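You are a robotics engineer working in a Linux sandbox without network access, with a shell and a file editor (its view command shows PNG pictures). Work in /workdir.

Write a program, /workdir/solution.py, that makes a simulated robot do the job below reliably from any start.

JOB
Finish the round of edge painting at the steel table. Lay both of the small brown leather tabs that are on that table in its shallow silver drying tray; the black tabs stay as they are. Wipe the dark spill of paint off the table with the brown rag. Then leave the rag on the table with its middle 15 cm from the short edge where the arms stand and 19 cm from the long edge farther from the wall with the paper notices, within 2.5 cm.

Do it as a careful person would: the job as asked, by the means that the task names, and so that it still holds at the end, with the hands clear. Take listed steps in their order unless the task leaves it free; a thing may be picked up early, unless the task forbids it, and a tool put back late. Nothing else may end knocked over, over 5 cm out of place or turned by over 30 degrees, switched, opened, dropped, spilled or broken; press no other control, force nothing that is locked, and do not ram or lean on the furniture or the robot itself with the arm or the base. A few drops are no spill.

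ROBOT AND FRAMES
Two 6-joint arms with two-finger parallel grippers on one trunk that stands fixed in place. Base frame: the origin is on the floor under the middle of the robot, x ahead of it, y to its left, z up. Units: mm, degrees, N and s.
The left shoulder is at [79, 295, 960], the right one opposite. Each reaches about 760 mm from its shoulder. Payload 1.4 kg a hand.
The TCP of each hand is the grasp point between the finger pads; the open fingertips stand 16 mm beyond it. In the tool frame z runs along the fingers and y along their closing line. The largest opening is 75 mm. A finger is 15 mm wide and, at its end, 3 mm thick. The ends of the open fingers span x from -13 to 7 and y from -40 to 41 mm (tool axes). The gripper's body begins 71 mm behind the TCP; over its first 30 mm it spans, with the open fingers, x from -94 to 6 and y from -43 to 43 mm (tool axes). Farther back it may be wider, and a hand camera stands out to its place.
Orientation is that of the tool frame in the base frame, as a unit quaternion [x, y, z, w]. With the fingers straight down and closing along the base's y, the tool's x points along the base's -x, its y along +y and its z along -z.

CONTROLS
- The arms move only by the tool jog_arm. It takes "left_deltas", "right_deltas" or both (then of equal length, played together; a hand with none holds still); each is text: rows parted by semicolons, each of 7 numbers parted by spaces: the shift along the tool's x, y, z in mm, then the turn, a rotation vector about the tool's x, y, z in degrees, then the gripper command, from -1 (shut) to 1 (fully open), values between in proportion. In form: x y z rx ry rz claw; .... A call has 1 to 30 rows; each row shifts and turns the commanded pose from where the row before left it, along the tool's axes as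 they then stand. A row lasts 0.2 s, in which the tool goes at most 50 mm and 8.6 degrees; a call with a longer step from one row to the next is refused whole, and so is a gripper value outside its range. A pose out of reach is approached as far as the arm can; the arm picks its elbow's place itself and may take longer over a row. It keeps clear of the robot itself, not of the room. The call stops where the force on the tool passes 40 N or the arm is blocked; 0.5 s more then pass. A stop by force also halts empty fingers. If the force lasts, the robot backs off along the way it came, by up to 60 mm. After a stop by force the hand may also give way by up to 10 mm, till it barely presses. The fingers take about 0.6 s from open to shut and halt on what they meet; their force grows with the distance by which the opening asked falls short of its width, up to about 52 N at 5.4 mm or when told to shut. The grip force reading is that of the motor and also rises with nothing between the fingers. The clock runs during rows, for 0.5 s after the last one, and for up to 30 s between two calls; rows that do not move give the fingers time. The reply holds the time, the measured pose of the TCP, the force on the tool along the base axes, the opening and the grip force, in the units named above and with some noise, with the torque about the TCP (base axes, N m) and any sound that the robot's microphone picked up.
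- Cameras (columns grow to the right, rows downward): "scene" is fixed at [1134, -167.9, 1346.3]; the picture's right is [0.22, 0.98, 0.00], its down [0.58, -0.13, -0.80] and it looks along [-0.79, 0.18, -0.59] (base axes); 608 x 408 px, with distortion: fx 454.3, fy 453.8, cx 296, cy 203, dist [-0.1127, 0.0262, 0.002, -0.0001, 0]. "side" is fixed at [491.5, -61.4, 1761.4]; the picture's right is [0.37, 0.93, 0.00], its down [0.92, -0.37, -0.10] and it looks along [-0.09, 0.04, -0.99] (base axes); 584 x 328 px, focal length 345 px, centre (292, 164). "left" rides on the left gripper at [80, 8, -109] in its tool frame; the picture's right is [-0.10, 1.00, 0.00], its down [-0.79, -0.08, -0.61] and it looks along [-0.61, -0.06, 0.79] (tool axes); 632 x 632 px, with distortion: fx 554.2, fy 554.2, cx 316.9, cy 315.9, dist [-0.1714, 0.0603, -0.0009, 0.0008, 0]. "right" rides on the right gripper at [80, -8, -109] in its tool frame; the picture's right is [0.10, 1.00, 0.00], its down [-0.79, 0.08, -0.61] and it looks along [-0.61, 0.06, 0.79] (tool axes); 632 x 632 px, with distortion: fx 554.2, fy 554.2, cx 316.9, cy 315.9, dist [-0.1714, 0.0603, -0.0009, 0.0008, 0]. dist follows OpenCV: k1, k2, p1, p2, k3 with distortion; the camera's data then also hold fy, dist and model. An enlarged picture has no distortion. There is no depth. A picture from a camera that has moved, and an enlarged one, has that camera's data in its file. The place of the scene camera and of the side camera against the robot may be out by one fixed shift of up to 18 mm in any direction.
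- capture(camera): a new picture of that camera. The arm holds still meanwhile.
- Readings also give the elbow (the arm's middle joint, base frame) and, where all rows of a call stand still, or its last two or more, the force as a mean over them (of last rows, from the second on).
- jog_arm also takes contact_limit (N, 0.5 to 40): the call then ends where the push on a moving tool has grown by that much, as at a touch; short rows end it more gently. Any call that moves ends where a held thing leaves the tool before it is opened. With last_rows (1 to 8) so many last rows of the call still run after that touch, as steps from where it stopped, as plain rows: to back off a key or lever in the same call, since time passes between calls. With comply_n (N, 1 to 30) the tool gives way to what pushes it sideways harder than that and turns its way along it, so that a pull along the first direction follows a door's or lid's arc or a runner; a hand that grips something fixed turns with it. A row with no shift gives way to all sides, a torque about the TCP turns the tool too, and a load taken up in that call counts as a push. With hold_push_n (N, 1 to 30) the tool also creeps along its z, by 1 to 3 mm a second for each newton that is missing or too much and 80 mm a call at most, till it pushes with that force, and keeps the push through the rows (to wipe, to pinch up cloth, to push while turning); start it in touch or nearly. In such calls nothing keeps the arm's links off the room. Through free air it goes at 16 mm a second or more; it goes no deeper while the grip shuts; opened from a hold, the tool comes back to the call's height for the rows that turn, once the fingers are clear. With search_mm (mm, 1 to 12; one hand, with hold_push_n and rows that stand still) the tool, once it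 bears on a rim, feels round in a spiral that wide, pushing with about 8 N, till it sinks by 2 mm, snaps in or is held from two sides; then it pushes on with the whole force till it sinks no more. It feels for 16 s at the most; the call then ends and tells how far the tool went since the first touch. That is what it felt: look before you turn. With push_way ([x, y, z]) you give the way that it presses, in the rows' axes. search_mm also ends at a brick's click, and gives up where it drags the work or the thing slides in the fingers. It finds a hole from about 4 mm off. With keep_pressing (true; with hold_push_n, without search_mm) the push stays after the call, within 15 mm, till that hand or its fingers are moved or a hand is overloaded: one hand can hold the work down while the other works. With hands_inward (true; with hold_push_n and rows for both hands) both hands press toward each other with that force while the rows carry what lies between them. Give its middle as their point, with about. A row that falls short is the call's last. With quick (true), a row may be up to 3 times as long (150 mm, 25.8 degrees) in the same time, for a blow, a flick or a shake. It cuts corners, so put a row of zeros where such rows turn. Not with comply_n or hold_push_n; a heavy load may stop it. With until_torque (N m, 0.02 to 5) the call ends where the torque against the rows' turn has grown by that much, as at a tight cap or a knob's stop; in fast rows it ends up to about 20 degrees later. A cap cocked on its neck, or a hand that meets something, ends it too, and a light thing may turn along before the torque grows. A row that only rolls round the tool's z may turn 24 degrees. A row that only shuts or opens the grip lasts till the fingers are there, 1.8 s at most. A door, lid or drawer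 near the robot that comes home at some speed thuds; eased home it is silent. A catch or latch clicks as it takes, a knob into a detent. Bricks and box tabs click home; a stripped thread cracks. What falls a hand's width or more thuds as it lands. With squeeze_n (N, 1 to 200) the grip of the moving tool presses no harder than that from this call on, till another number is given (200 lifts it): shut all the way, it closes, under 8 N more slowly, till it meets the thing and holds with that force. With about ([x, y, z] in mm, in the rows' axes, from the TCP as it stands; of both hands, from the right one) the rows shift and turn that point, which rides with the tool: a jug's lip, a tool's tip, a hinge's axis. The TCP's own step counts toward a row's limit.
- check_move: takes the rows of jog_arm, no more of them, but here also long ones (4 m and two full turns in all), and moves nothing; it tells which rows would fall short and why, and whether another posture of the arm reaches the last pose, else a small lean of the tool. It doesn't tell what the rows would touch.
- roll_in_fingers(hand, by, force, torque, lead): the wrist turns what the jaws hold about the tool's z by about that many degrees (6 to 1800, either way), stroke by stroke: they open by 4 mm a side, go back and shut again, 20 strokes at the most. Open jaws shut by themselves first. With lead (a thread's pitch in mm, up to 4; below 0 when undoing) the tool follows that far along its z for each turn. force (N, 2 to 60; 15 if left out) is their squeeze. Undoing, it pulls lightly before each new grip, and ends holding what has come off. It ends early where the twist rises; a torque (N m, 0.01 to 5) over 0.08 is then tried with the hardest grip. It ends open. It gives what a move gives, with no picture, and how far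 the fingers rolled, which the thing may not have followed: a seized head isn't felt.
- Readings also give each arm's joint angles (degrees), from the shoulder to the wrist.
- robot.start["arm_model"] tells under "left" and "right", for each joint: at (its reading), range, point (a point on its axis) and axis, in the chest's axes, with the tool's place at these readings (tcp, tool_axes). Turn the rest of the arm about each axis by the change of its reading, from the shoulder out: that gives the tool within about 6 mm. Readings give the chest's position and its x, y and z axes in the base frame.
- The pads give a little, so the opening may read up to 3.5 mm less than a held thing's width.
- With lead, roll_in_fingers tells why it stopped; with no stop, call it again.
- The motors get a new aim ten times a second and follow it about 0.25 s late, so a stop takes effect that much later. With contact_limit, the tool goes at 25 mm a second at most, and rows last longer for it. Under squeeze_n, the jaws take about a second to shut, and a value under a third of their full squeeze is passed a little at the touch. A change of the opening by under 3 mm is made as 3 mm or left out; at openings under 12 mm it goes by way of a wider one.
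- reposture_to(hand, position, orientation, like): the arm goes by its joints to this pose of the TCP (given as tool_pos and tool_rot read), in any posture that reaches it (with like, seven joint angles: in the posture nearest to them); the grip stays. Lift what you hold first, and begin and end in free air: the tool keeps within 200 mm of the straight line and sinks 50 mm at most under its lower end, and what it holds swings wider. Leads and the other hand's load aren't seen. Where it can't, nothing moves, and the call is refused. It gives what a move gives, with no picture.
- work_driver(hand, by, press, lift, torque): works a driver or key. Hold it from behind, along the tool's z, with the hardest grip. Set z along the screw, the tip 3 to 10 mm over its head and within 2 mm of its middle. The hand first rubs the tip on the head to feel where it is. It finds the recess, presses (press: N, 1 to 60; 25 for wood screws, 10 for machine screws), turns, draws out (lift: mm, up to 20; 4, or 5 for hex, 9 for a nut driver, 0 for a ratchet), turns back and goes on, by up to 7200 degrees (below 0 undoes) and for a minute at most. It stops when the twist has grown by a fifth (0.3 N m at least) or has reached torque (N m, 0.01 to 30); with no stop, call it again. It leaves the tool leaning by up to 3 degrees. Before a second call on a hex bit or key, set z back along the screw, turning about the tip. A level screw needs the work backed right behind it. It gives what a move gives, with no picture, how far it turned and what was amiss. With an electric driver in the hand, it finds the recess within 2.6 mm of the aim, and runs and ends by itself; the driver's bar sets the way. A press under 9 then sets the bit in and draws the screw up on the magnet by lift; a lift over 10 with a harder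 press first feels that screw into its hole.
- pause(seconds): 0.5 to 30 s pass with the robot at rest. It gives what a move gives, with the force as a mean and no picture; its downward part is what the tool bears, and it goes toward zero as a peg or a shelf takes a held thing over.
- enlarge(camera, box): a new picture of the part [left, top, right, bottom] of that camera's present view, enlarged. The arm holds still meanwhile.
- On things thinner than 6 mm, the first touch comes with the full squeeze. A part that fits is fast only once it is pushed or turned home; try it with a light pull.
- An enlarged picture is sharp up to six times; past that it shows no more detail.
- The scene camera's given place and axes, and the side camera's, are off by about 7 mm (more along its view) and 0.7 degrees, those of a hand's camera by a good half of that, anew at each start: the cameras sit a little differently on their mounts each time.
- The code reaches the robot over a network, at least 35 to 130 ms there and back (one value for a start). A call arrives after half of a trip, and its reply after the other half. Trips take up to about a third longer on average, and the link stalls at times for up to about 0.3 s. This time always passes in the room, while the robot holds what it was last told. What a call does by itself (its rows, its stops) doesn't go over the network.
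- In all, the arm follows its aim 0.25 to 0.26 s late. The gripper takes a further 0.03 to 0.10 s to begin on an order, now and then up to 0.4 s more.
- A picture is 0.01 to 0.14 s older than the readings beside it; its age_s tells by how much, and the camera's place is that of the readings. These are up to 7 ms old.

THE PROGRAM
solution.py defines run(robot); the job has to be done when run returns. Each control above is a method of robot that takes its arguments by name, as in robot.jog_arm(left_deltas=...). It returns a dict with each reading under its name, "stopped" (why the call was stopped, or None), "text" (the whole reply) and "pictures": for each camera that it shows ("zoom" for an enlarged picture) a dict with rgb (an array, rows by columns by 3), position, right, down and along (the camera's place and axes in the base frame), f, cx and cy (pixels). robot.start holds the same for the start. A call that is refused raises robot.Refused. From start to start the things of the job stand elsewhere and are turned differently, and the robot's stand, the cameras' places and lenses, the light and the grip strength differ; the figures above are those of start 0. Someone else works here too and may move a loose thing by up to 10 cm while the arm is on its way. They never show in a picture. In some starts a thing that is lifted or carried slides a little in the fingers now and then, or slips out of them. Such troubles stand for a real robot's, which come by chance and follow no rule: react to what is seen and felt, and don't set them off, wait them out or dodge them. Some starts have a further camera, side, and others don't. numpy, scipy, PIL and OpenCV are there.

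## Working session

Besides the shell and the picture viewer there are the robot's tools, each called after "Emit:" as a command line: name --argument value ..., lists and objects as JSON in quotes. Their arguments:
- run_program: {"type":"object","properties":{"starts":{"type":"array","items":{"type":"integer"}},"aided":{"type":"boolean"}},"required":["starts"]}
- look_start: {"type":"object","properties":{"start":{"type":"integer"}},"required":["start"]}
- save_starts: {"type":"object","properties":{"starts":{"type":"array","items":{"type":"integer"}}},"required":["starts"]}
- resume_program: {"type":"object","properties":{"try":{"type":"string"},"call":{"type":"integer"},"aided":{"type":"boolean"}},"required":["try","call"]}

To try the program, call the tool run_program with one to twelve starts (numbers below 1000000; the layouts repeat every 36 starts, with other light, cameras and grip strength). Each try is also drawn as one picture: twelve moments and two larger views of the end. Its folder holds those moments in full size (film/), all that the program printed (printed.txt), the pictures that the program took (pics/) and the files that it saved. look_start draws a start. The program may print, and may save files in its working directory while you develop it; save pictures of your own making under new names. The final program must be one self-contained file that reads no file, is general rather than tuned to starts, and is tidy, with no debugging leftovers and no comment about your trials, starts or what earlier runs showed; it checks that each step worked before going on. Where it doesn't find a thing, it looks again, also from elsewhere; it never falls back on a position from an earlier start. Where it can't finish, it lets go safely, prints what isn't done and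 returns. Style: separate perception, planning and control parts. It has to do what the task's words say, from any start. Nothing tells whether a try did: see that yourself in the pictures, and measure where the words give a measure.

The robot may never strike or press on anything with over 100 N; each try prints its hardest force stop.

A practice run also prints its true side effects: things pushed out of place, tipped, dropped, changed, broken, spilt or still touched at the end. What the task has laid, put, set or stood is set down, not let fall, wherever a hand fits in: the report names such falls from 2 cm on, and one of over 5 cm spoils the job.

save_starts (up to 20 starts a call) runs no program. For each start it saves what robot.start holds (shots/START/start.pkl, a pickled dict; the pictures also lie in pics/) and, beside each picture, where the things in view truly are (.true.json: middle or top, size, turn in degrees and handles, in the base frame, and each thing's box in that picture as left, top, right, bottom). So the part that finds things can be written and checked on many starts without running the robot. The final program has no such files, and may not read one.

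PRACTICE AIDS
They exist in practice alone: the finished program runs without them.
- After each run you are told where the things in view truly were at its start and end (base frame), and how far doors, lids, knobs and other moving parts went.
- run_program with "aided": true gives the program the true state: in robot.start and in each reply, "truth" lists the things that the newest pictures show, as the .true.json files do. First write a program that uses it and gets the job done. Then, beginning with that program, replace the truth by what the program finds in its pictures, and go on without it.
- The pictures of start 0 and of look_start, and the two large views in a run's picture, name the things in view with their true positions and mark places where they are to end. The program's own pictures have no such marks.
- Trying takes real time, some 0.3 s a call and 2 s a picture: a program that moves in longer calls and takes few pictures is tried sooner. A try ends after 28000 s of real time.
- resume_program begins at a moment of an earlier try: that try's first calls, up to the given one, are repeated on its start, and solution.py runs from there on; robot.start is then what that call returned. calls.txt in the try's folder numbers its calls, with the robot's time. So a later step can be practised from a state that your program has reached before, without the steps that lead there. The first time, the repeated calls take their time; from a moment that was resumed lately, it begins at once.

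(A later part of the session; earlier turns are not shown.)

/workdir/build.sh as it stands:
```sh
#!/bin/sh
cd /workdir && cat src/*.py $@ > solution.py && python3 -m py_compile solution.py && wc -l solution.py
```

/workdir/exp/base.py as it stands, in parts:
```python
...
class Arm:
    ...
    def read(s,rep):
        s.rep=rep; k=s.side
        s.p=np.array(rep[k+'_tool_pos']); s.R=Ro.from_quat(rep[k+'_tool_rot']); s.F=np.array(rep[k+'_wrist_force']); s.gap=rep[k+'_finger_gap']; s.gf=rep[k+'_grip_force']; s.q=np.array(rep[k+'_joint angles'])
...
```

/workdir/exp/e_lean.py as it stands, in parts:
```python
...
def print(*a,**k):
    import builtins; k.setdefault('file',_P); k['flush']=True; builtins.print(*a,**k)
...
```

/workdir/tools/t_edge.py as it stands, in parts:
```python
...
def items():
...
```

Emit:
run_program --starts '[30084,30091,30098,30105,30112,30119,30126,30133,30140]'

```text
start 30084: the program ran to its end; ended at 347 s after 381 calls; force stops 0; side effects: none; picture: runs/085_start30084/film.png
truly, at the start (base frame, mm): leather tab middle [442.0, -135.0, 751.0], turned -90.0 degrees; drying tray middle [650.0, -295.0, 758.0], turned 0.0 degrees; leather tab middle [472.0, -65.0, 751.0], turned -90.0 degrees; wiping rag middle [486.0, 93.0, 760.0], its own corners [[407.0, 137.0, 759.0], [412.0, 41.0, 762.0], [560.0, 20.0, 757.0], [552.0, 113.0, 760.0]], 39% lying open; steel table top [980.0, 30.0, 750.0], turned -90.0 degrees; pink paint box flap middle [414.0, -202.0, 807.0], turned to -0.0 degrees (shut 0.0, open 115.0); leather tab middle [390.0, -118.0, 751.0], turned -58.0 degrees; leather tab middle [374.0, -43.0, 751.0], turned -88.0 degrees; leather tab middle [396.0, -36.0, 751.0], turned -66.0 degrees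; edge paint box middle [410.0, -244.0, 788.0], turned -95.0 degrees; leather tab middle [420.0, -47.0, 751.0], turned -68.0 degrees; pink box roller middle [408.0, -274.0, 794.0], turned to 0.0 degrees (shut 0.0, open 360.0); leather tab middle [469.0, -146.0, 754.0], turned -45.0 degrees; leather tab middle [476.0, -102.0, 754.0], turned 37.0 degrees; leather tab middle [482.0, -126.0, 759.0], turned 2.0 degrees; leather tab middle [473.0, -132.0, 753.0], turned -13.0 degrees
truly, at the end (base frame, mm): leather tab middle [686.0, -294.0, 753.0], turned -91.0 degrees; drying tray middle [650.0, -295.0, 758.0], turned 0.0 degrees; leather tab middle [618.0, -297.0, 753.0], turned -180.0 degrees; wiping rag middle [494.0, 227.0, 760.0], its own corners [[420.0, 272.0, 759.0], [420.0, 172.0, 760.0], [567.0, 156.0, 763.0], [562.0, 248.0, 759.0]], 40% lying open; steel table top [980.0, 30.0, 750.0], turned -90.0 degrees; pink box roller middle [408.0, -274.0, 794.0], turned to 0.0 degrees (shut 0.0, open 360.0); edge paint box middle [410.0, -244.0, 788.0], turned -95.0 degrees; pink paint box flap middle [414.0, -202.0, 807.0], turned to -0.0 degrees (shut 0.0, open 115.0); round bamboo stand middle [424.0, -249.0, 759.0], turned -90.0 degrees; leather tab middle [390.0, -118.0, 751.0], turned -58.0 degrees; leather tab middle [494.0, -187.0, 755.0], turned -35.0 degrees; leather tab middle [475.0, -168.0, 755.0], turned -63.0 degrees; leather tab middle [510.0, -194.0, 761.0], turned 11.0 degrees; leather tab middle [489.0, -173.0, 752.0], turned 10.0 degrees; leather tab middle [520.0, -203.0, 753.0], turned 18.0 degrees; leather tab middle [469.0, -146.0, 754.0], turned -45.0 degrees
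truly, parts that move: pink paint box flap turns from 0 (shut) to 115 (open) degrees: -0 at the start, -0 to -0 on the way, -0 at the end; pink box roller turns from 0 (shut) to 360 (open) degrees: 0 at the start, 0 to 0 on the way, 0 at the end
mode warm
Done.
t 347.3 calls 381

start 30091: the program ran to its end; ended at 354 s after 410 calls; force stops 0; side effects: none; picture: runs/085_start30091/film.png
truly, at the start (base frame, mm): leather tab middle [392.0, -85.0, 751.0], turned -90.0 degrees; drying tray middle [600.0, -245.0, 758.0], turned 0.0 degrees; leather tab middle [422.0, -15.0, 751.0], turned -90.0 degrees; wiping rag middle [436.0, 143.0, 760.0], its own corners [[357.0, 187.0, 759.0], [362.0, 91.0, 762.0], [510.0, 70.0, 757.0], [502.0, 163.0, 760.0]], 39% lying open; steel table top [930.0, 80.0, 750.0], turned -90.0 degrees; leather tab middle [499.0, 76.0, 751.0], turned -45.0 degrees; pink box roller middle [358.0, -224.0, 794.0], turned to 0.0 degrees (shut 0.0, open 360.0); leather tab middle [439.0, 27.0, 751.0], turned -40.0 degrees; leather tab middle [482.0, 30.0, 754.0], turned 33.0 degrees; leather tab middle [519.0, 42.0, 758.0], turned 1.0 degrees; leather tab middle [470.0, 25.0, 752.0], turned 75.0 degrees; leather tab middle [526.0, 46.0, 753.0], turned 3.0 degrees; leather tab middle [447.0, 14.0, 753.0], turned -79.0 degrees; leather tab middle [347.0, 14.0, 751.0], turned -66.0 degrees; leather tab middle [516.0, 32.0, 756.0], turned -33.0 degrees; leather tab middle [508.0, 28.0, 752.0], turned 15.0 degrees
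truly, at the end (base frame, mm): leather tab middle [593.0, -243.0, 753.0], turned -83.0 degrees; drying tray middle [600.0, -245.0, 758.0], turned 0.0 degrees; leather tab middle [555.0, -239.0, 753.0], turned -170.0 degrees; wiping rag middle [448.0, 280.0, 760.0], its own corners [[372.0, 328.0, 759.0], [377.0, 225.0, 759.0], [522.0, 211.0, 767.0], [514.0, 300.0, 759.0]], 40% lying open; steel table top [930.0, 80.0, 750.0], turned -90.0 degrees; pink box roller middle [358.0, -224.0, 794.0], turned to 0.0 degrees (shut 0.0, open 360.0); edge paint box middle [360.0, -194.0, 788.0], turned -95.0 degrees; round bamboo stand middle [374.0, -199.0, 759.0], turned -90.0 degrees; pink paint box flap middle [364.0, -152.0, 807.0], turned to -0.0 degrees (shut 0.0, open 115.0); leather tab middle [444.0, -137.0, 755.0], turned -35.0 degrees; leather tab middle [460.0, -144.0, 761.0], turned 11.0 degrees; leather tab middle [470.0, -153.0, 753.0], turned 18.0 degrees; leather tab middle [484.0, -164.0, 753.0], turned -30.0 degrees; leather tab middle [425.0, -118.0, 755.0], turned -63.0 degrees; leather tab middle [473.0, -146.0, 759.0], turned -12.0 degrees; leather tab middle [475.0, -136.0, 755.0], turned -127.0 degrees
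truly, parts that move: pink box roller turns from 0 (shut) to 360 (open) degrees: 0 at the start, 0 to 0 on the way, 0 at the end; pink paint box flap turns from 0 (shut) to 115 (open) degrees: -0 at the start, -0 to -0 on the way, -0 at the end
mode magenta
Done.
t 353.5 calls 410

start 30098: the program ran to its end; ended at 363 s after 384 calls; force stops 0; side effects: none; picture: runs/085_start30098/film.png
truly, at the start (base frame, mm): leather tab middle [392.0, -35.0, 751.0], turned -90.0 degrees; drying tray middle [600.0, -195.0, 758.0], turned 0.0 degrees; leather tab middle [416.0, 43.0, 751.0], turned -160.0 degrees; wiping rag middle [436.0, 193.0, 760.0], its own corners [[357.0, 237.0, 759.0], [362.0, 141.0, 762.0], [510.0, 120.0, 757.0], [502.0, 213.0, 760.0]], 39% lying open; steel table top [930.0, 130.0, 750.0], turned -90.0 degrees; leather tab middle [499.0, 126.0, 751.0], turned -45.0 degrees; leather tab middle [439.0, 77.0, 751.0], turned -40.0 degrees; leather tab middle [482.0, 80.0, 754.0], turned 33.0 degrees; leather tab middle [470.0, 75.0, 752.0], turned 75.0 degrees; leather tab middle [447.0, 64.0, 753.0], turned -79.0 degrees; leather tab middle [519.0, 92.0, 758.0], turned 1.0 degrees; leather tab middle [347.0, 64.0, 751.0], turned -66.0 degrees; leather tab middle [526.0, 96.0, 753.0], turned 3.0 degrees; leather tab middle [516.0, 82.0, 756.0], turned -33.0 degrees; leather tab middle [370.0, 53.0, 751.0], turned -68.0 degrees; leather tab middle [508.0, 78.0, 752.0], turned 15.0 degrees
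truly, at the end (base frame, mm): leather tab middle [562.0, -199.0, 753.0], turned -81.0 degrees; drying tray middle [600.0, -195.0, 758.0], turned 0.0 degrees; leather tab middle [628.0, -198.0, 753.0], turned -170.0 degrees; wiping rag middle [441.0, 328.0, 760.0], its own corners [[365.0, 377.0, 759.0], [369.0, 275.0, 760.0], [515.0, 257.0, 766.0], [507.0, 348.0, 759.0]], 41% lying open; steel table top [930.0, 130.0, 750.0], turned -90.0 degrees; pink box roller middle [358.0, -174.0, 794.0], turned to 0.0 degrees (shut 0.0, open 360.0); edge paint box middle [360.0, -144.0, 788.0], turned -95.0 degrees; round bamboo stand middle [374.0, -149.0, 759.0], turned -90.0 degrees; pink paint box flap middle [364.0, -102.0, 807.0], turned to -0.0 degrees (shut 0.0, open 115.0); leather tab middle [347.0, 64.0, 751.0], turned -66.0 degrees; leather tab middle [324.0, 57.0, 751.0], turned -88.0 degrees; leather tab middle [370.0, 53.0, 751.0], turned -68.0 degrees; leather tab middle [460.0, -94.0, 761.0], turned 11.0 degrees; leather tab middle [444.0, -87.0, 755.0], turned -35.0 degrees; leather tab middle [484.0, -114.0, 753.0], turned -30.0 degrees; leather tab middle [498.0, 123.0, 751.0], turned -39.0 degrees
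truly, parts that move: pink box roller turns from 0 (shut) to 360 (open) degrees: 0 at the start, 0 to 0 on the way, 0 at the end; pink paint box flap turns from 0 (shut) to 115 (open) degrees: -0 at the start, -0 to -0 on the way, -0 at the end
mode magenta
Done.
t 363.3 calls 384

start 30105: the program ran to its end; ended at 389 s after 409 calls; force stops 0; side effects: none; picture: runs/085_start30105/film.png
truly, at the start (base frame, mm): leather tab middle [372.0, -31.0, 751.0], turned -72.0 degrees; drying tray middle [600.0, -195.0, 758.0], turned 0.0 degrees; leather tab middle [422.0, 35.0, 751.0], turned -90.0 degrees; wiping rag middle [436.0, 193.0, 760.0], its own corners [[357.0, 237.0, 759.0], [362.0, 141.0, 762.0], [510.0, 120.0, 757.0], [502.0, 213.0, 760.0]], 39% lying open; steel table top [930.0, 130.0, 750.0], turned -90.0 degrees; leather tab middle [346.0, 64.0, 751.0], turned -66.0 degrees; leather tab middle [499.0, 126.0, 751.0], turned -45.0 degrees; leather tab middle [324.0, 57.0, 751.0], turned -88.0 degrees; leather tab middle [439.0, 78.0, 751.0], turned -40.0 degrees; leather tab middle [370.0, 53.0, 751.0], turned -68.0 degrees; leather tab middle [447.0, 64.0, 753.0], turned -79.0 degrees; leather tab middle [470.0, 75.0, 752.0], turned 75.0 degrees; leather tab middle [482.0, 80.0, 754.0], turned 33.0 degrees; pink box roller middle [358.0, -174.0, 794.0], turned to 0.0 degrees (shut 0.0, open 360.0); leather tab middle [519.0, 92.0, 758.0], turned 1.0 degrees; leather tab middle [465.0, 52.0, 751.0], turned -96.0 degrees
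truly, at the end (base frame, mm): leather tab middle [563.0, -181.0, 753.0], turned -165.0 degrees; drying tray middle [600.0, -195.0, 758.0], turned 0.0 degrees; leather tab middle [627.0, -198.0, 753.0], turned -169.0 degrees; wiping rag middle [445.0, 323.0, 760.0], its own corners [[372.0, 372.0, 759.0], [370.0, 273.0, 762.0], [514.0, 250.0, 765.0], [512.0, 341.0, 759.0]], 40% lying open; steel table top [930.0, 130.0, 750.0], turned -90.0 degrees; pink box roller middle [358.0, -174.0, 794.0], turned to 0.0 degrees (shut 0.0, open 360.0); edge paint box middle [360.0, -144.0, 788.0], turned -95.0 degrees; round bamboo stand middle [374.0, -148.0, 759.0], turned -90.0 degrees; pink paint box flap middle [364.0, -102.0, 807.0], turned to -0.0 degrees (shut 0.0, open 115.0); leather tab middle [346.0, 64.0, 751.0], turned -66.0 degrees; leather tab middle [324.0, 57.0, 751.0], turned -88.0 degrees; leather tab middle [370.0, 53.0, 751.0], turned -68.0 degrees; leather tab middle [460.0, -94.0, 761.0], turned 11.0 degrees; leather tab middle [499.0, 124.0, 751.0], turned -43.0 degrees; leather tab middle [484.0, -114.0, 753.0], turned -30.0 degrees; leather tab middle [444.0, -86.0, 755.0], turned -35.0 degrees
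truly, parts that move: pink box roller turns from 0 (shut) to 360 (open) degrees: 0 at the start, 0 to 0 on the way, 0 at the end; pink paint box flap turns from 0 (shut) to 115 (open) degrees: -0 at the start, -0 to -0 on the way, -0 at the end
mode bright
Done.
t 389.2 calls 409

start 30112: the program ran to its end; ended at 365 s after 368 calls; force stops 0; side effects: none; picture: runs/085_start30112/film.png
truly, at the start (base frame, mm): leather tab middle [392.0, -85.0, 751.0], turned -90.0 degrees; drying tray middle [600.0, -245.0, 758.0], turned 0.0 degrees; leather tab middle [410.0, -7.0, 751.0], turned 91.0 degrees; wiping rag middle [436.0, 143.0, 760.0], its own corners [[357.0, 187.0, 759.0], [362.0, 91.0, 762.0], [510.0, 70.0, 757.0], [502.0, 163.0, 760.0]], 39% lying open; steel table top [930.0, 80.0, 750.0], turned -90.0 degrees; pink paint box flap middle [364.0, -152.0, 807.0], turned to -0.0 degrees (shut 0.0, open 115.0); edge paint box middle [360.0, -194.0, 788.0], turned -95.0 degrees; leather tab middle [340.0, -68.0, 751.0], turned -58.0 degrees; pink box roller middle [358.0, -224.0, 794.0], turned to 0.0 degrees (shut 0.0, open 360.0); leather tab middle [419.0, -96.0, 754.0], turned -45.0 degrees; leather tab middle [432.0, -75.0, 759.0], turned 2.0 degrees; leather tab middle [425.0, -118.0, 755.0], turned -63.0 degrees; leather tab middle [324.0, 7.0, 751.0], turned -88.0 degrees; leather tab middle [423.0, -82.0, 753.0], turned -13.0 degrees; leather tab middle [429.0, -78.0, 755.0], turned -7.0 degrees; round bamboo stand middle [374.0, -198.0, 759.0], turned -90.0 degrees
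truly, at the end (base frame, mm): leather tab middle [621.0, -250.0, 753.0], turned -87.0 degrees; drying tray middle [600.0, -245.0, 758.0], turned 0.0 degrees; leather tab middle [558.0, -247.0, 753.0], turned 7.0 degrees; wiping rag middle [442.0, 278.0, 760.0], its own corners [[367.0, 326.0, 759.0], [370.0, 224.0, 759.0], [515.0, 208.0, 768.0], [509.0, 296.0, 759.0]], 40% lying open; steel table top [930.0, 80.0, 750.0], turned -90.0 degrees; pink box roller middle [358.0, -224.0, 794.0], turned to 0.0 degrees (shut 0.0, open 360.0); edge paint box middle [360.0, -194.0, 788.0], turned -95.0 degrees; round bamboo stand middle [374.0, -198.0, 759.0], turned -90.0 degrees; pink paint box flap middle [364.0, -152.0, 807.0], turned to -0.0 degrees (shut 0.0, open 115.0); leather tab middle [444.0, -136.0, 755.0], turned -35.0 degrees; leather tab middle [460.0, -144.0, 761.0], turned 11.0 degrees; leather tab middle [470.0, -153.0, 753.0], turned 18.0 degrees; leather tab middle [484.0, -164.0, 753.0], turned -30.0 degrees; leather tab middle [425.0, -118.0, 755.0], turned -63.0 degrees; leather tab middle [473.0, -146.0, 759.0], turned -12.0 degrees; leather tab middle [439.0, -123.0, 752.0], turned 10.0 degrees
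truly, parts that move: pink paint box flap turns from 0 (shut) to 115 (open) degrees: -0 at the start, -0 to -0 on the way, -0 at the end; pink box roller turns from 0 (shut) to 360 (open) degrees: 0 at the start, 0 to 0 on the way, 0 at the end
mode magenta
Done.
t 365.1 calls 368

start 30119: the program ran to its end; ended at 367 s after 419 calls; force stops 0; side effects: none; picture: runs/085_start30119/film.png
truly, at the start (base frame, mm): leather tab middle [442.0, -85.0, 751.0], turned -90.0 degrees; drying tray middle [650.0, -245.0, 758.0], turned 0.0 degrees; leather tab middle [472.0, -15.0, 751.0], turned -90.0 degrees; wiping rag middle [486.0, 143.0, 760.0], its own corners [[407.0, 187.0, 759.0], [412.0, 91.0, 762.0], [560.0, 70.0, 757.0], [552.0, 163.0, 760.0]], 39% lying open; steel table top [980.0, 80.0, 750.0], turned -90.0 degrees; leather tab middle [374.0, 7.0, 751.0], turned -88.0 degrees; leather tab middle [397.0, 14.0, 751.0], turned -66.0 degrees; leather tab middle [420.0, 3.0, 751.0], turned -68.0 degrees; pink box roller middle [408.0, -224.0, 794.0], turned to 0.0 degrees (shut 0.0, open 360.0); leather tab middle [489.0, 27.0, 751.0], turned -40.0 degrees; leather tab middle [390.0, -68.0, 751.0], turned -58.0 degrees; leather tab middle [497.0, 14.0, 753.0], turned -79.0 degrees; edge paint box middle [410.0, -194.0, 788.0], turned -95.0 degrees; leather tab middle [520.0, 25.0, 752.0], turned 75.0 degrees; leather tab middle [549.0, 76.0, 751.0], turned -45.0 degrees; leather tab middle [532.0, 30.0, 754.0], turned 33.0 degrees
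truly, at the end (base frame, mm): leather tab middle [675.0, -242.0, 753.0], turned -91.0 degrees; drying tray middle [652.0, -245.0, 758.0], turned 0.0 degrees; leather tab middle [608.0, -232.0, 753.0], turned -175.0 degrees; wiping rag middle [493.0, 276.0, 760.0], its own corners [[421.0, 324.0, 759.0], [418.0, 224.0, 761.0], [564.0, 204.0, 767.0], [561.0, 295.0, 759.0]], 40% lying open; steel table top [980.0, 80.0, 750.0], turned -90.0 degrees; pink box roller middle [408.0, -224.0, 794.0], turned to 0.0 degrees (shut 0.0, open 360.0); edge paint box middle [410.0, -194.0, 788.0], turned -95.0 degrees; round bamboo stand middle [424.0, -199.0, 759.0], turned -90.0 degrees; pink paint box flap middle [414.0, -152.0, 807.0], turned to -0.0 degrees (shut 0.0, open 115.0); leather tab middle [494.0, -137.0, 755.0], turned -35.0 degrees; leather tab middle [510.0, -144.0, 761.0], turned 11.0 degrees; leather tab middle [475.0, -118.0, 755.0], turned -63.0 degrees; leather tab middle [390.0, -68.0, 751.0], turned -58.0 degrees; leather tab middle [520.0, -153.0, 753.0], turned 18.0 degrees; leather tab middle [489.0, -123.0, 752.0], turned 10.0 degrees; leather tab middle [534.0, -164.0, 753.0], turned -30.0 degrees
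truly, parts that move: pink box roller turns from 0 (shut) to 360 (open) degrees: 0 at the start, 0 to 0 on the way, 0 at the end; pink paint box flap turns from 0 (shut) to 115 (open) degrees: -0 at the start, -0 to -0 on the way, -0 at the end
mode bright
Done.
t 367.3 calls 419

start 30126: the program ran to its end; ended at 342 s after 383 calls; force stops 0; side effects: none; picture: runs/085_start30126/film.png
truly, at the start (base frame, mm): leather tab middle [392.0, -85.0, 751.0], turned -90.0 degrees; drying tray middle [600.0, -245.0, 758.0], turned 0.0 degrees; leather tab middle [422.0, -15.0, 751.0], turned -90.0 degrees; wiping rag middle [436.0, 143.0, 760.0], its own corners [[357.0, 187.0, 759.0], [362.0, 91.0, 762.0], [510.0, 70.0, 757.0], [502.0, 163.0, 760.0]], 39% lying open; steel table top [930.0, 80.0, 750.0], turned -90.0 degrees; pink paint box flap middle [364.0, -152.0, 807.0], turned to -0.0 degrees (shut 0.0, open 115.0); edge paint box middle [360.0, -194.0, 788.0], turned -95.0 degrees; leather tab middle [340.0, -68.0, 751.0], turned -58.0 degrees; pink box roller middle [358.0, -224.0, 794.0], turned to 0.0 degrees (shut 0.0, open 360.0); leather tab middle [419.0, -96.0, 754.0], turned -45.0 degrees; leather tab middle [432.0, -76.0, 759.0], turned 2.0 degrees; leather tab middle [425.0, -118.0, 755.0], turned -63.0 degrees; leather tab middle [423.0, -82.0, 753.0], turned -13.0 degrees; leather tab middle [429.0, -78.0, 755.0], turned -7.0 degrees; leather tab middle [324.0, 7.0, 751.0], turned -88.0 degrees; round bamboo stand middle [374.0, -199.0, 759.0], turned -90.0 degrees
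truly, at the end (base frame, mm): leather tab middle [594.0, -244.0, 753.0], turned -87.0 degrees; drying tray middle [600.0, -245.0, 758.0], turned 0.0 degrees; leather tab middle [557.0, -244.0, 753.0], turned -176.0 degrees; wiping rag middle [448.0, 271.0, 760.0], its own corners [[376.0, 320.0, 759.0], [372.0, 221.0, 762.0], [516.0, 197.0, 766.0], [517.0, 287.0, 759.0]], 40% lying open; steel table top [930.0, 80.0, 750.0], turned -90.0 degrees; pink box roller middle [358.0, -224.0, 794.0], turned to 0.0 degrees (shut 0.0, open 360.0); edge paint box middle [360.0, -194.0, 788.0], turned -95.0 degrees; round bamboo stand middle [374.0, -199.0, 759.0], turned -90.0 degrees; pink paint box flap middle [364.0, -152.0, 807.0], turned to -0.0 degrees (shut 0.0, open 115.0); leather tab middle [444.0, -137.0, 755.0], turned -35.0 degrees; leather tab middle [460.0, -144.0, 761.0], turned 11.0 degrees; leather tab middle [470.0, -153.0, 753.0], turned 18.0 degrees; leather tab middle [484.0, -164.0, 753.0], turned -30.0 degrees; leather tab middle [425.0, -118.0, 755.0], turned -63.0 degrees; leather tab middle [473.0, -146.0, 759.0], turned -12.0 degrees; leather tab middle [475.0, -136.0, 755.0], turned -127.0 degrees
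truly, parts that move: pink paint box flap turns from 0 (shut) to 115 (open) degrees: -0 at the start, -0 to -0 on the way, -0 at the end; pink box roller turns from 0 (shut) to 360 (open) degrees: 0 at the start, 0 to 0 on the way, 0 at the end
mode bright
Done.
t 341.9 calls 383

start 30133: the program ran to its end; ended at 375 s after 390 calls; force stops 0; side effects: none; picture: runs/085_start30133/film.png
truly, at the start (base frame, mm): leather tab middle [373.0, -80.0, 751.0], turned -57.0 degrees; drying tray middle [600.0, -245.0, 758.0], turned 0.0 degrees; leather tab middle [422.0, -15.0, 751.0], turned -90.0 degrees; wiping rag middle [436.0, 143.0, 760.0], its own corners [[357.0, 187.0, 759.0], [362.0, 91.0, 762.0], [510.0, 70.0, 757.0], [502.0, 163.0, 760.0]], 39% lying open; steel table top [930.0, 80.0, 750.0], turned -90.0 degrees; pink paint box flap middle [364.0, -152.0, 807.0], turned to -0.0 degrees (shut 0.0, open 115.0); edge paint box middle [360.0, -194.0, 788.0], turned -95.0 degrees; pink box roller middle [358.0, -224.0, 794.0], turned to 0.0 degrees (shut 0.0, open 360.0); leather tab middle [340.0, -68.0, 751.0], turned -58.0 degrees; leather tab middle [419.0, -96.0, 754.0], turned -45.0 degrees; leather tab middle [432.0, -75.0, 759.0], turned 2.0 degrees; round bamboo stand middle [374.0, -198.0, 759.0], turned -90.0 degrees; leather tab middle [425.0, -118.0, 755.0], turned -63.0 degrees; leather tab middle [423.0, -82.0, 753.0], turned -13.0 degrees; leather tab middle [324.0, 7.0, 751.0], turned -88.0 degrees; leather tab middle [429.0, -78.0, 755.0], turned -7.0 degrees
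truly, at the end (base frame, mm): leather tab middle [629.0, -250.0, 753.0], turned -173.0 degrees; drying tray middle [600.0, -245.0, 758.0], turned 0.0 degrees; leather tab middle [560.0, -250.0, 753.0], turned -173.0 degrees; wiping rag middle [447.0, 276.0, 760.0], its own corners [[374.0, 326.0, 759.0], [373.0, 223.0, 756.0], [519.0, 204.0, 762.0], [515.0, 296.0, 759.0]], 40% lying open; steel table top [930.0, 80.0, 750.0], turned -90.0 degrees; pink box roller middle [358.0, -224.0, 794.0], turned to 0.0 degrees (shut 0.0, open 360.0); edge paint box middle [360.0, -194.0, 788.0], turned -95.0 degrees; round bamboo stand middle [374.0, -198.0, 759.0], turned -90.0 degrees; pink paint box flap middle [364.0, -152.0, 807.0], turned to -0.0 degrees (shut 0.0, open 115.0); leather tab middle [444.0, -136.0, 755.0], turned -35.0 degrees; leather tab middle [460.0, -144.0, 761.0], turned 11.0 degrees; leather tab middle [470.0, -153.0, 753.0], turned 18.0 degrees; leather tab middle [484.0, -164.0, 753.0], turned -30.0 degrees; leather tab middle [425.0, -118.0, 755.0], turned -63.0 degrees; leather tab middle [473.0, -146.0, 759.0], turned -12.0 degrees; leather tab middle [475.0, -136.0, 755.0], turned -127.0 degrees
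truly, parts that move: pink paint box flap turns from 0 (shut) to 115 (open) degrees: -0 at the start, -0 to -0 on the way, -0 at the end; pink box roller turns from 0 (shut) to 360 (open) degrees: 0 at the start, 0 to 0 on the way, 0 at the end
mode bright
Done.
t 374.7 calls 390

start 30140: the program ran to its end; ended at 369 s after 424 calls; force stops 0; side effects: none; picture: runs/085_start30140/film.png
truly, at the start (base frame, mm): leather tab middle [369.0, -74.0, 751.0], turned 62.0 degrees; drying tray middle [600.0, -245.0, 758.0], turned 0.0 degrees; leather tab middle [422.0, -15.0, 751.0], turned -90.0 degrees; wiping rag middle [436.0, 143.0, 760.0], its own corners [[357.0, 187.0, 759.0], [362.0, 91.0, 762.0], [510.0, 70.0, 757.0], [502.0, 163.0, 760.0]], 39% lying open; steel table top [930.0, 80.0, 750.0], turned -90.0 degrees; pink paint box flap middle [364.0, -152.0, 807.0], turned to -0.0 degrees (shut 0.0, open 115.0); edge paint box middle [360.0, -194.0, 788.0], turned -95.0 degrees; pink box roller middle [358.0, -224.0, 794.0], turned to 0.0 degrees (shut 0.0, open 360.0); leather tab middle [340.0, -68.0, 751.0], turned -58.0 degrees; round bamboo stand middle [374.0, -199.0, 759.0], turned -90.0 degrees; leather tab middle [419.0, -96.0, 754.0], turned -45.0 degrees; leather tab middle [425.0, -118.0, 755.0], turned -63.0 degrees; leather tab middle [432.0, -76.0, 759.0], turned 2.0 degrees; leather tab middle [423.0, -82.0, 753.0], turned -13.0 degrees; leather tab middle [429.0, -78.0, 755.0], turned -7.0 degrees; leather tab middle [443.0, -99.0, 759.0], turned -43.0 degrees
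truly, at the end (base frame, mm): leather tab middle [615.0, -244.0, 753.0], turned 6.0 degrees; drying tray middle [599.0, -245.0, 758.0], turned 0.0 degrees; leather tab middle [557.0, -242.0, 753.0], turned -173.0 degrees; wiping rag middle [448.0, 283.0, 760.0], its own corners [[369.0, 328.0, 759.0], [378.0, 225.0, 759.0], [524.0, 215.0, 763.0], [514.0, 306.0, 759.0]], 40% lying open; steel table top [930.0, 80.0, 750.0], turned -90.0 degrees; pink box roller middle [358.0, -224.0, 794.0], turned to 0.0 degrees (shut 0.0, open 360.0); edge paint box middle [360.0, -194.0, 788.0], turned -95.0 degrees; round bamboo stand middle [374.0, -199.0, 759.0], turned -90.0 degrees; pink paint box flap middle [364.0, -152.0, 807.0], turned to -0.0 degrees (shut 0.0, open 115.0); leather tab middle [460.0, -144.0, 761.0], turned 11.0 degrees; leather tab middle [444.0, -136.0, 755.0], turned -35.0 degrees; leather tab middle [470.0, -153.0, 753.0], turned 18.0 degrees; leather tab middle [484.0, -164.0, 753.0], turned -30.0 degrees; leather tab middle [425.0, -118.0, 755.0], turned -63.0 degrees; leather tab middle [473.0, -146.0, 759.0], turned -12.0 degrees; leather tab middle [439.0, -123.0, 752.0], turned 10.0 degrees
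truly, parts that move: pink paint box flap turns from 0 (shut) to 115 (open) degrees: -0 at the start, -0 to -0 on the way, -0 at the end; pink box roller turns from 0 (shut) to 360 (open) degrees: 0 at the start, 0 to 0 on the way, 0 at the end
mode magenta
Done.
t 369.1 calls 424
```

```bash
cd /workdir && ./build.sh && cat > /tmp/t.py <<'EOF'
import glob,re,numpy as np
rows=[]
for r in sorted(glob.glob('runs/0[4-8]*_start*/trace.txt')):
    L=open(r).read().split('\n'); tray=None
    def P(l):
        m=re.search(r'Flat\(\[([^\]]*)\] yaw (-?\d+)',l); return None if not m else np.array([*map(float,m.group(1).split()[:2]),float(m.group(2))])
    for i,l in enumerate(L):
        if 'tabs_in_tray' in l and 'find_tray' in L[i-1]: tray=P(L[i-1])
        if 'carry_over tip' in l and tray is not None:
            j=i+1; fs=[]
            while j<len(L) and ('find_tray' in L[j] or 'drift' in L[j]):
                if 'find_tray' in L[j]: fs.append(P(L[j]))
                j+=1
            if fs: rows.append((r[5:-10],len(fs),None if fs[-1] is None else np.round(fs[-1]-tray),re.search(r'lean (\d+)',l).group(1)))
import collections
for n in(1,2,3):
    R=[x for x in rows if x[1]==n and x[0]>='056']; D=np.array([np.hypot(*x[2][:2]) for x in R if x[2] is not None])
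    print(n,len(R),'none',sum(x[2] is None for x in R),np.percentile(D,[50,90,100]).round())
for x in rows:
    if x[0]>='056' and x[2] is not None and np.hypot(*x[2][:2])>17: print(x)
EOF
python3 /tmp/t.py
```

```text
1371 solution.py
1 89 none 9 [ 4. 10. 33.]
2 32 none 11 [ 8. 18. 22.]
3 125 none 57 [ 7. 26. 62.]
('060_start5043', 2, array([-21.,  -6.,   0.]), '13')
('060_start5046', 2, array([20., -8.,  0.]), '26')
('060_start5063', 2, array([-18.,  -4.,   3.]), '30')
('060_start5066', 2, array([-13.,  12.,   0.]), '24')
('060_start5066', 2, array([-12.,  13.,   0.]), '18')
('064_start7001', 3, array([17.,  6.,  0.]), '0')
('064_start7223', 1, array([29.,  3.,  0.]), '19')
('064_start7223', 3, array([-62.,  -4.,   0.]), '24')
('064_start7223', 1, array([27.,  1.,  0.]), '6')
('064_start7223', 3, array([-30.,  -6.,   6.]), '25')
('064_start7223', 1, array([29.,  3.,  0.]), '11')
('064_start7667', 1, array([29., 13., -3.]), '7')
('064_start7667', 1, array([30., 14., -3.]), '12')
('064_start9222', 1, array([ 11., -21.,   3.]), '25')
('064_start9222', 1, array([ 10., -16.,   6.]), '25')
('074_start16120', 3, array([-21.,  -8.,   3.]), '25')
('074_start16120', 3, array([-17.,  -4.,   3.]), '23')
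('084_start30000', 3, array([-29.,  -3.,  -3.]), '36')
('084_start30000', 3, array([-37.,  -1.,  -3.]), '33')
('084_start30000', 3, array([-21.,  -1.,  -3.]), '31')
('084_start30035', 3, array([-25.,  -5.,   0.]), '37')
('084_start30035', 3, array([-26.,  -4.,   0.]), '29')
('084_start30049', 3, array([-17.,  -3.,  -3.]), '25')
('084_start30070', 3, array([-23.,   6.,   0.]), '37')
('084_start30070', 3, array([-22.,   7.,   3.]), '31')
('085_start30091', 3, array([-25.,   2.,   0.]), '25')
('085_start30091', 3, array([-34.,   3.,   3.]), '18')
('085_start30105', 3, array([-17.,   3.,   3.]), '31')
('085_start30126', 3, array([-27.,  -1.,  -3.]), '25')
```

```bash
cd /workdir && cat > /tmp/t.py <<'EOF'
import glob,re,numpy as np,collections
rows=[]
for r in sorted(glob.glob('runs/0[5-8]*_start*/trace.txt')):
    if r[5:8]<'056': continue
    L=open(r).read().split('\n'); tray=None; first=True
    def P(l):
        m=re.search(r'Flat\(\[([^\]]*)\] yaw (-?\d+)',l); return None if not m else np.array([*map(float,m.group(1).split()[:2]),float(m.group(2))])
    for i,l in enumerate(L):
        if 'tabs_in_tray' in l and 'find_tray' in L[i-1]: tray=P(L[i-1]); first='array' not in l.split('box')[0]
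        if 'carry_over tip' in l and tray is not None:
            j=i+1; fs=[]; hand=False
            while j<len(L) and ('find_tray' in L[j] or 'drift' in L[j]):
                if 'find_tray' in L[j]: fs.append(P(L[j]))
                else: hand=True
                j+=1
            if fs: rows.append((r[5:-10],first,len(fs),hand,None if fs[-1] is None else np.round(fs[-1]-tray),re.search(r'lean (\d+)',l).group(1)))
print(sorted(collections.Counter((x[1],x[2],x[3],x[4] is None) for x in rows).items()))
for x in rows:
    if x[1] and x[3] and x[4] is not None: print(x[0],x[2],x[4],x[5],end=' | ')
EOF
python3 /tmp/t.py; echo; grep -n -A5 "carry_over" runs/085_start30091/trace.txt | cut -c1-150 | tail -14; ls runs/085_start30091/pics/*right.png | xargs -n1 basename | tail -9 | tr '\n' ' '
```

```text
[((False, 1, False, False), 26), ((False, 1, False, True), 5), ((False, 2, False, True), 5), ((False, 2, True, False), 13), ((False, 2, True, True), 2), ((False, 3, True, False), 34), ((False, 3, True, True), 36), ((True, 1, False, False), 54), ((True, 1, False, True), 4), ((True, 2, False, True), 4), ((True, 2, True, False), 8), ((True, 3, True, False), 34), ((True, 3, True, True), 21)]
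059_start5043 3 [-3.  3.  3.] 1 | 059_start5043 3 [ 5.  0. -6.] 0 | 059_start5046 3 [-3.  3. -3.] 25 | 059_start5046 3 [-2.  6.  3.] 23 | 059_start5046 3 [-5.  5.  0.] 17 | 059_start5049 3 [5. 1. 0.] 13 | 059_start5049 3 [-9.  9. -3.] 6 | 059_start5049 3 [ 5. -1.  0.] 13 | 059_start5060 3 [-3.  3. -3.] 25 | 059_start5060 3 [-6.  2.  0.] 18 | 059_start5060 3 [-8.  4.  0.] 12 | 059_start5066 3 [7. 3. 0.] 7 | 059_start5066 3 [2. 6. 6.] 7 | 059_start5070 3 [ 7. -1.  0.] 13 | 059_start5070 3 [ 6. -3. -3.] 13 | 060_start5040 2 [6. 3. 3.] 7 | 060_start5043 2 [-2.  6. -3.] 7 | 060_start5043 2 [ 3.  3. -3.] 1 | 060_start5046 2 [-5.  2.  0.] 16 | 060_start5060 2 [-8.  5. -3.] 12 | 060_start5060 2 [-5.  4.  0.] 19 | 060_start5070 2 [-8. -8.  3.] 18 | 060_start5070 2 [ 5. -4.  3.] 6 | 061_start4046 3 [3. 3. 0.] 1 | 064_start7001 3 [17.  6.  0.] 0 | 064_start7223 3 [-62.  -4.   0.] 24 | 064_start7223 3 [-30.  -6.   6.] 25 | 064_start7445 3 [ 1. -3.  0.] 6 | 074_start15010 3 [3. 3. 0.] 13 | 074_start15898 3 [3. 7. 0.] 6 | 075_start15898 3 [3. 9. 0.] 6 | 084_start30007 3 [-1.  5.  0.] 18 | 084_start30028 3 [5. 5. 0.] 1 | 084_start30035 3 [ 5. -1.  0.] 19 | 084_start30042 3 [ 7. -1. -3.] 1 | 084_start30070 3 [-1.  5.  0.] 24 | 084_start30077 3 [ 5. -3. -3.] 1 | 085_start30091 3 [ 5. -1.  3.] 13 | 085_start30105 3 [ 5. -1.  0.] 13 | 085_start30126 3 [ 5. -1. -3.] 13 | 085_start30133 3 [9. 6. 0.] 7 | 085_start30140 3 [ 7. -1.  0.] 13 | 
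47-[ 98   81.4] find_tray -> Flat([ 598.1 -243.8  766. ] yaw 0 tilt [0. 0.])
48-[105   90.2] sink_to False right tip [ 560.  -240.   762.3] lag [1.1 0.9 5.5] gap 14.3 lean 12
--
92:[230  178.2] carry_over tip [ 621.6 -245.9  798.9] lag [ 3.1 -0.  10.7] gap 30.0 lean 25
93-[231  178.2] find_tray -> None
94-[232  178.2] find_tray -> None
95-[235  180.5] drift_between -> 0.159
96-[235  180.5] find_tray -> Flat([ 568.1 -242.2  766. ] yaw -3 tilt [0. 0.])
97:[246  182.7] carry_over tip [ 592.4 -244.4  791.6] lag [-0.7 -0.8  3.6] gap 30.0 lean 18
98-[247  182.7] find_tray -> None
99-[248  182.7] find_tray -> None
100-[251  185.0] drift_between -> 0.216
101-[251  185.0] find_tray -> Flat([ 559.1 -241.2  766. ] yaw 0 tilt [0. 0.])
102-[258  193.8] sink_to False right tip [ 592.6 -245.3  762.1] lag [-1.7 -2.4  4. ] gap 30.0 lean 18
219_right.png 238_right.png 240_right.png 258_right.png 260_right.png 274_right.png 276_right.png 303_right.png 305_right.png 
```

```bash
cd /workdir && cmp solution.py exp/final_081.py && echo "final in place" && tail -12 solution.py && grep -nE "open\(|pickle|truth|imread" solution.py | head; python3 -m pyflakes solution.py 2>&1 | head -5
```

```text
final in place

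def run(robot):
    left, right = Arm(robot, "left"), Arm(robot, "right")
    fixed_cameras = [Camera(robot, name) for name in ("scene", "side") if name in robot.start["pictures"]]
    tabs, rag = TabWork(right, fixed_cameras), RagWork(left, fixed_cameras)
    not_done = []
    for step in (left.park, tabs.run, right.park, rag.wipe, rag.leave_rag, left.park):
        try:
            step()
        except (Trouble, robot.Refused) as trouble:
            not_done.append(str(trouble))
    print("Not done: " + "; ".join(not_done) + "." if not_done else "Done.")
python3.13: No module named pyflakes
```

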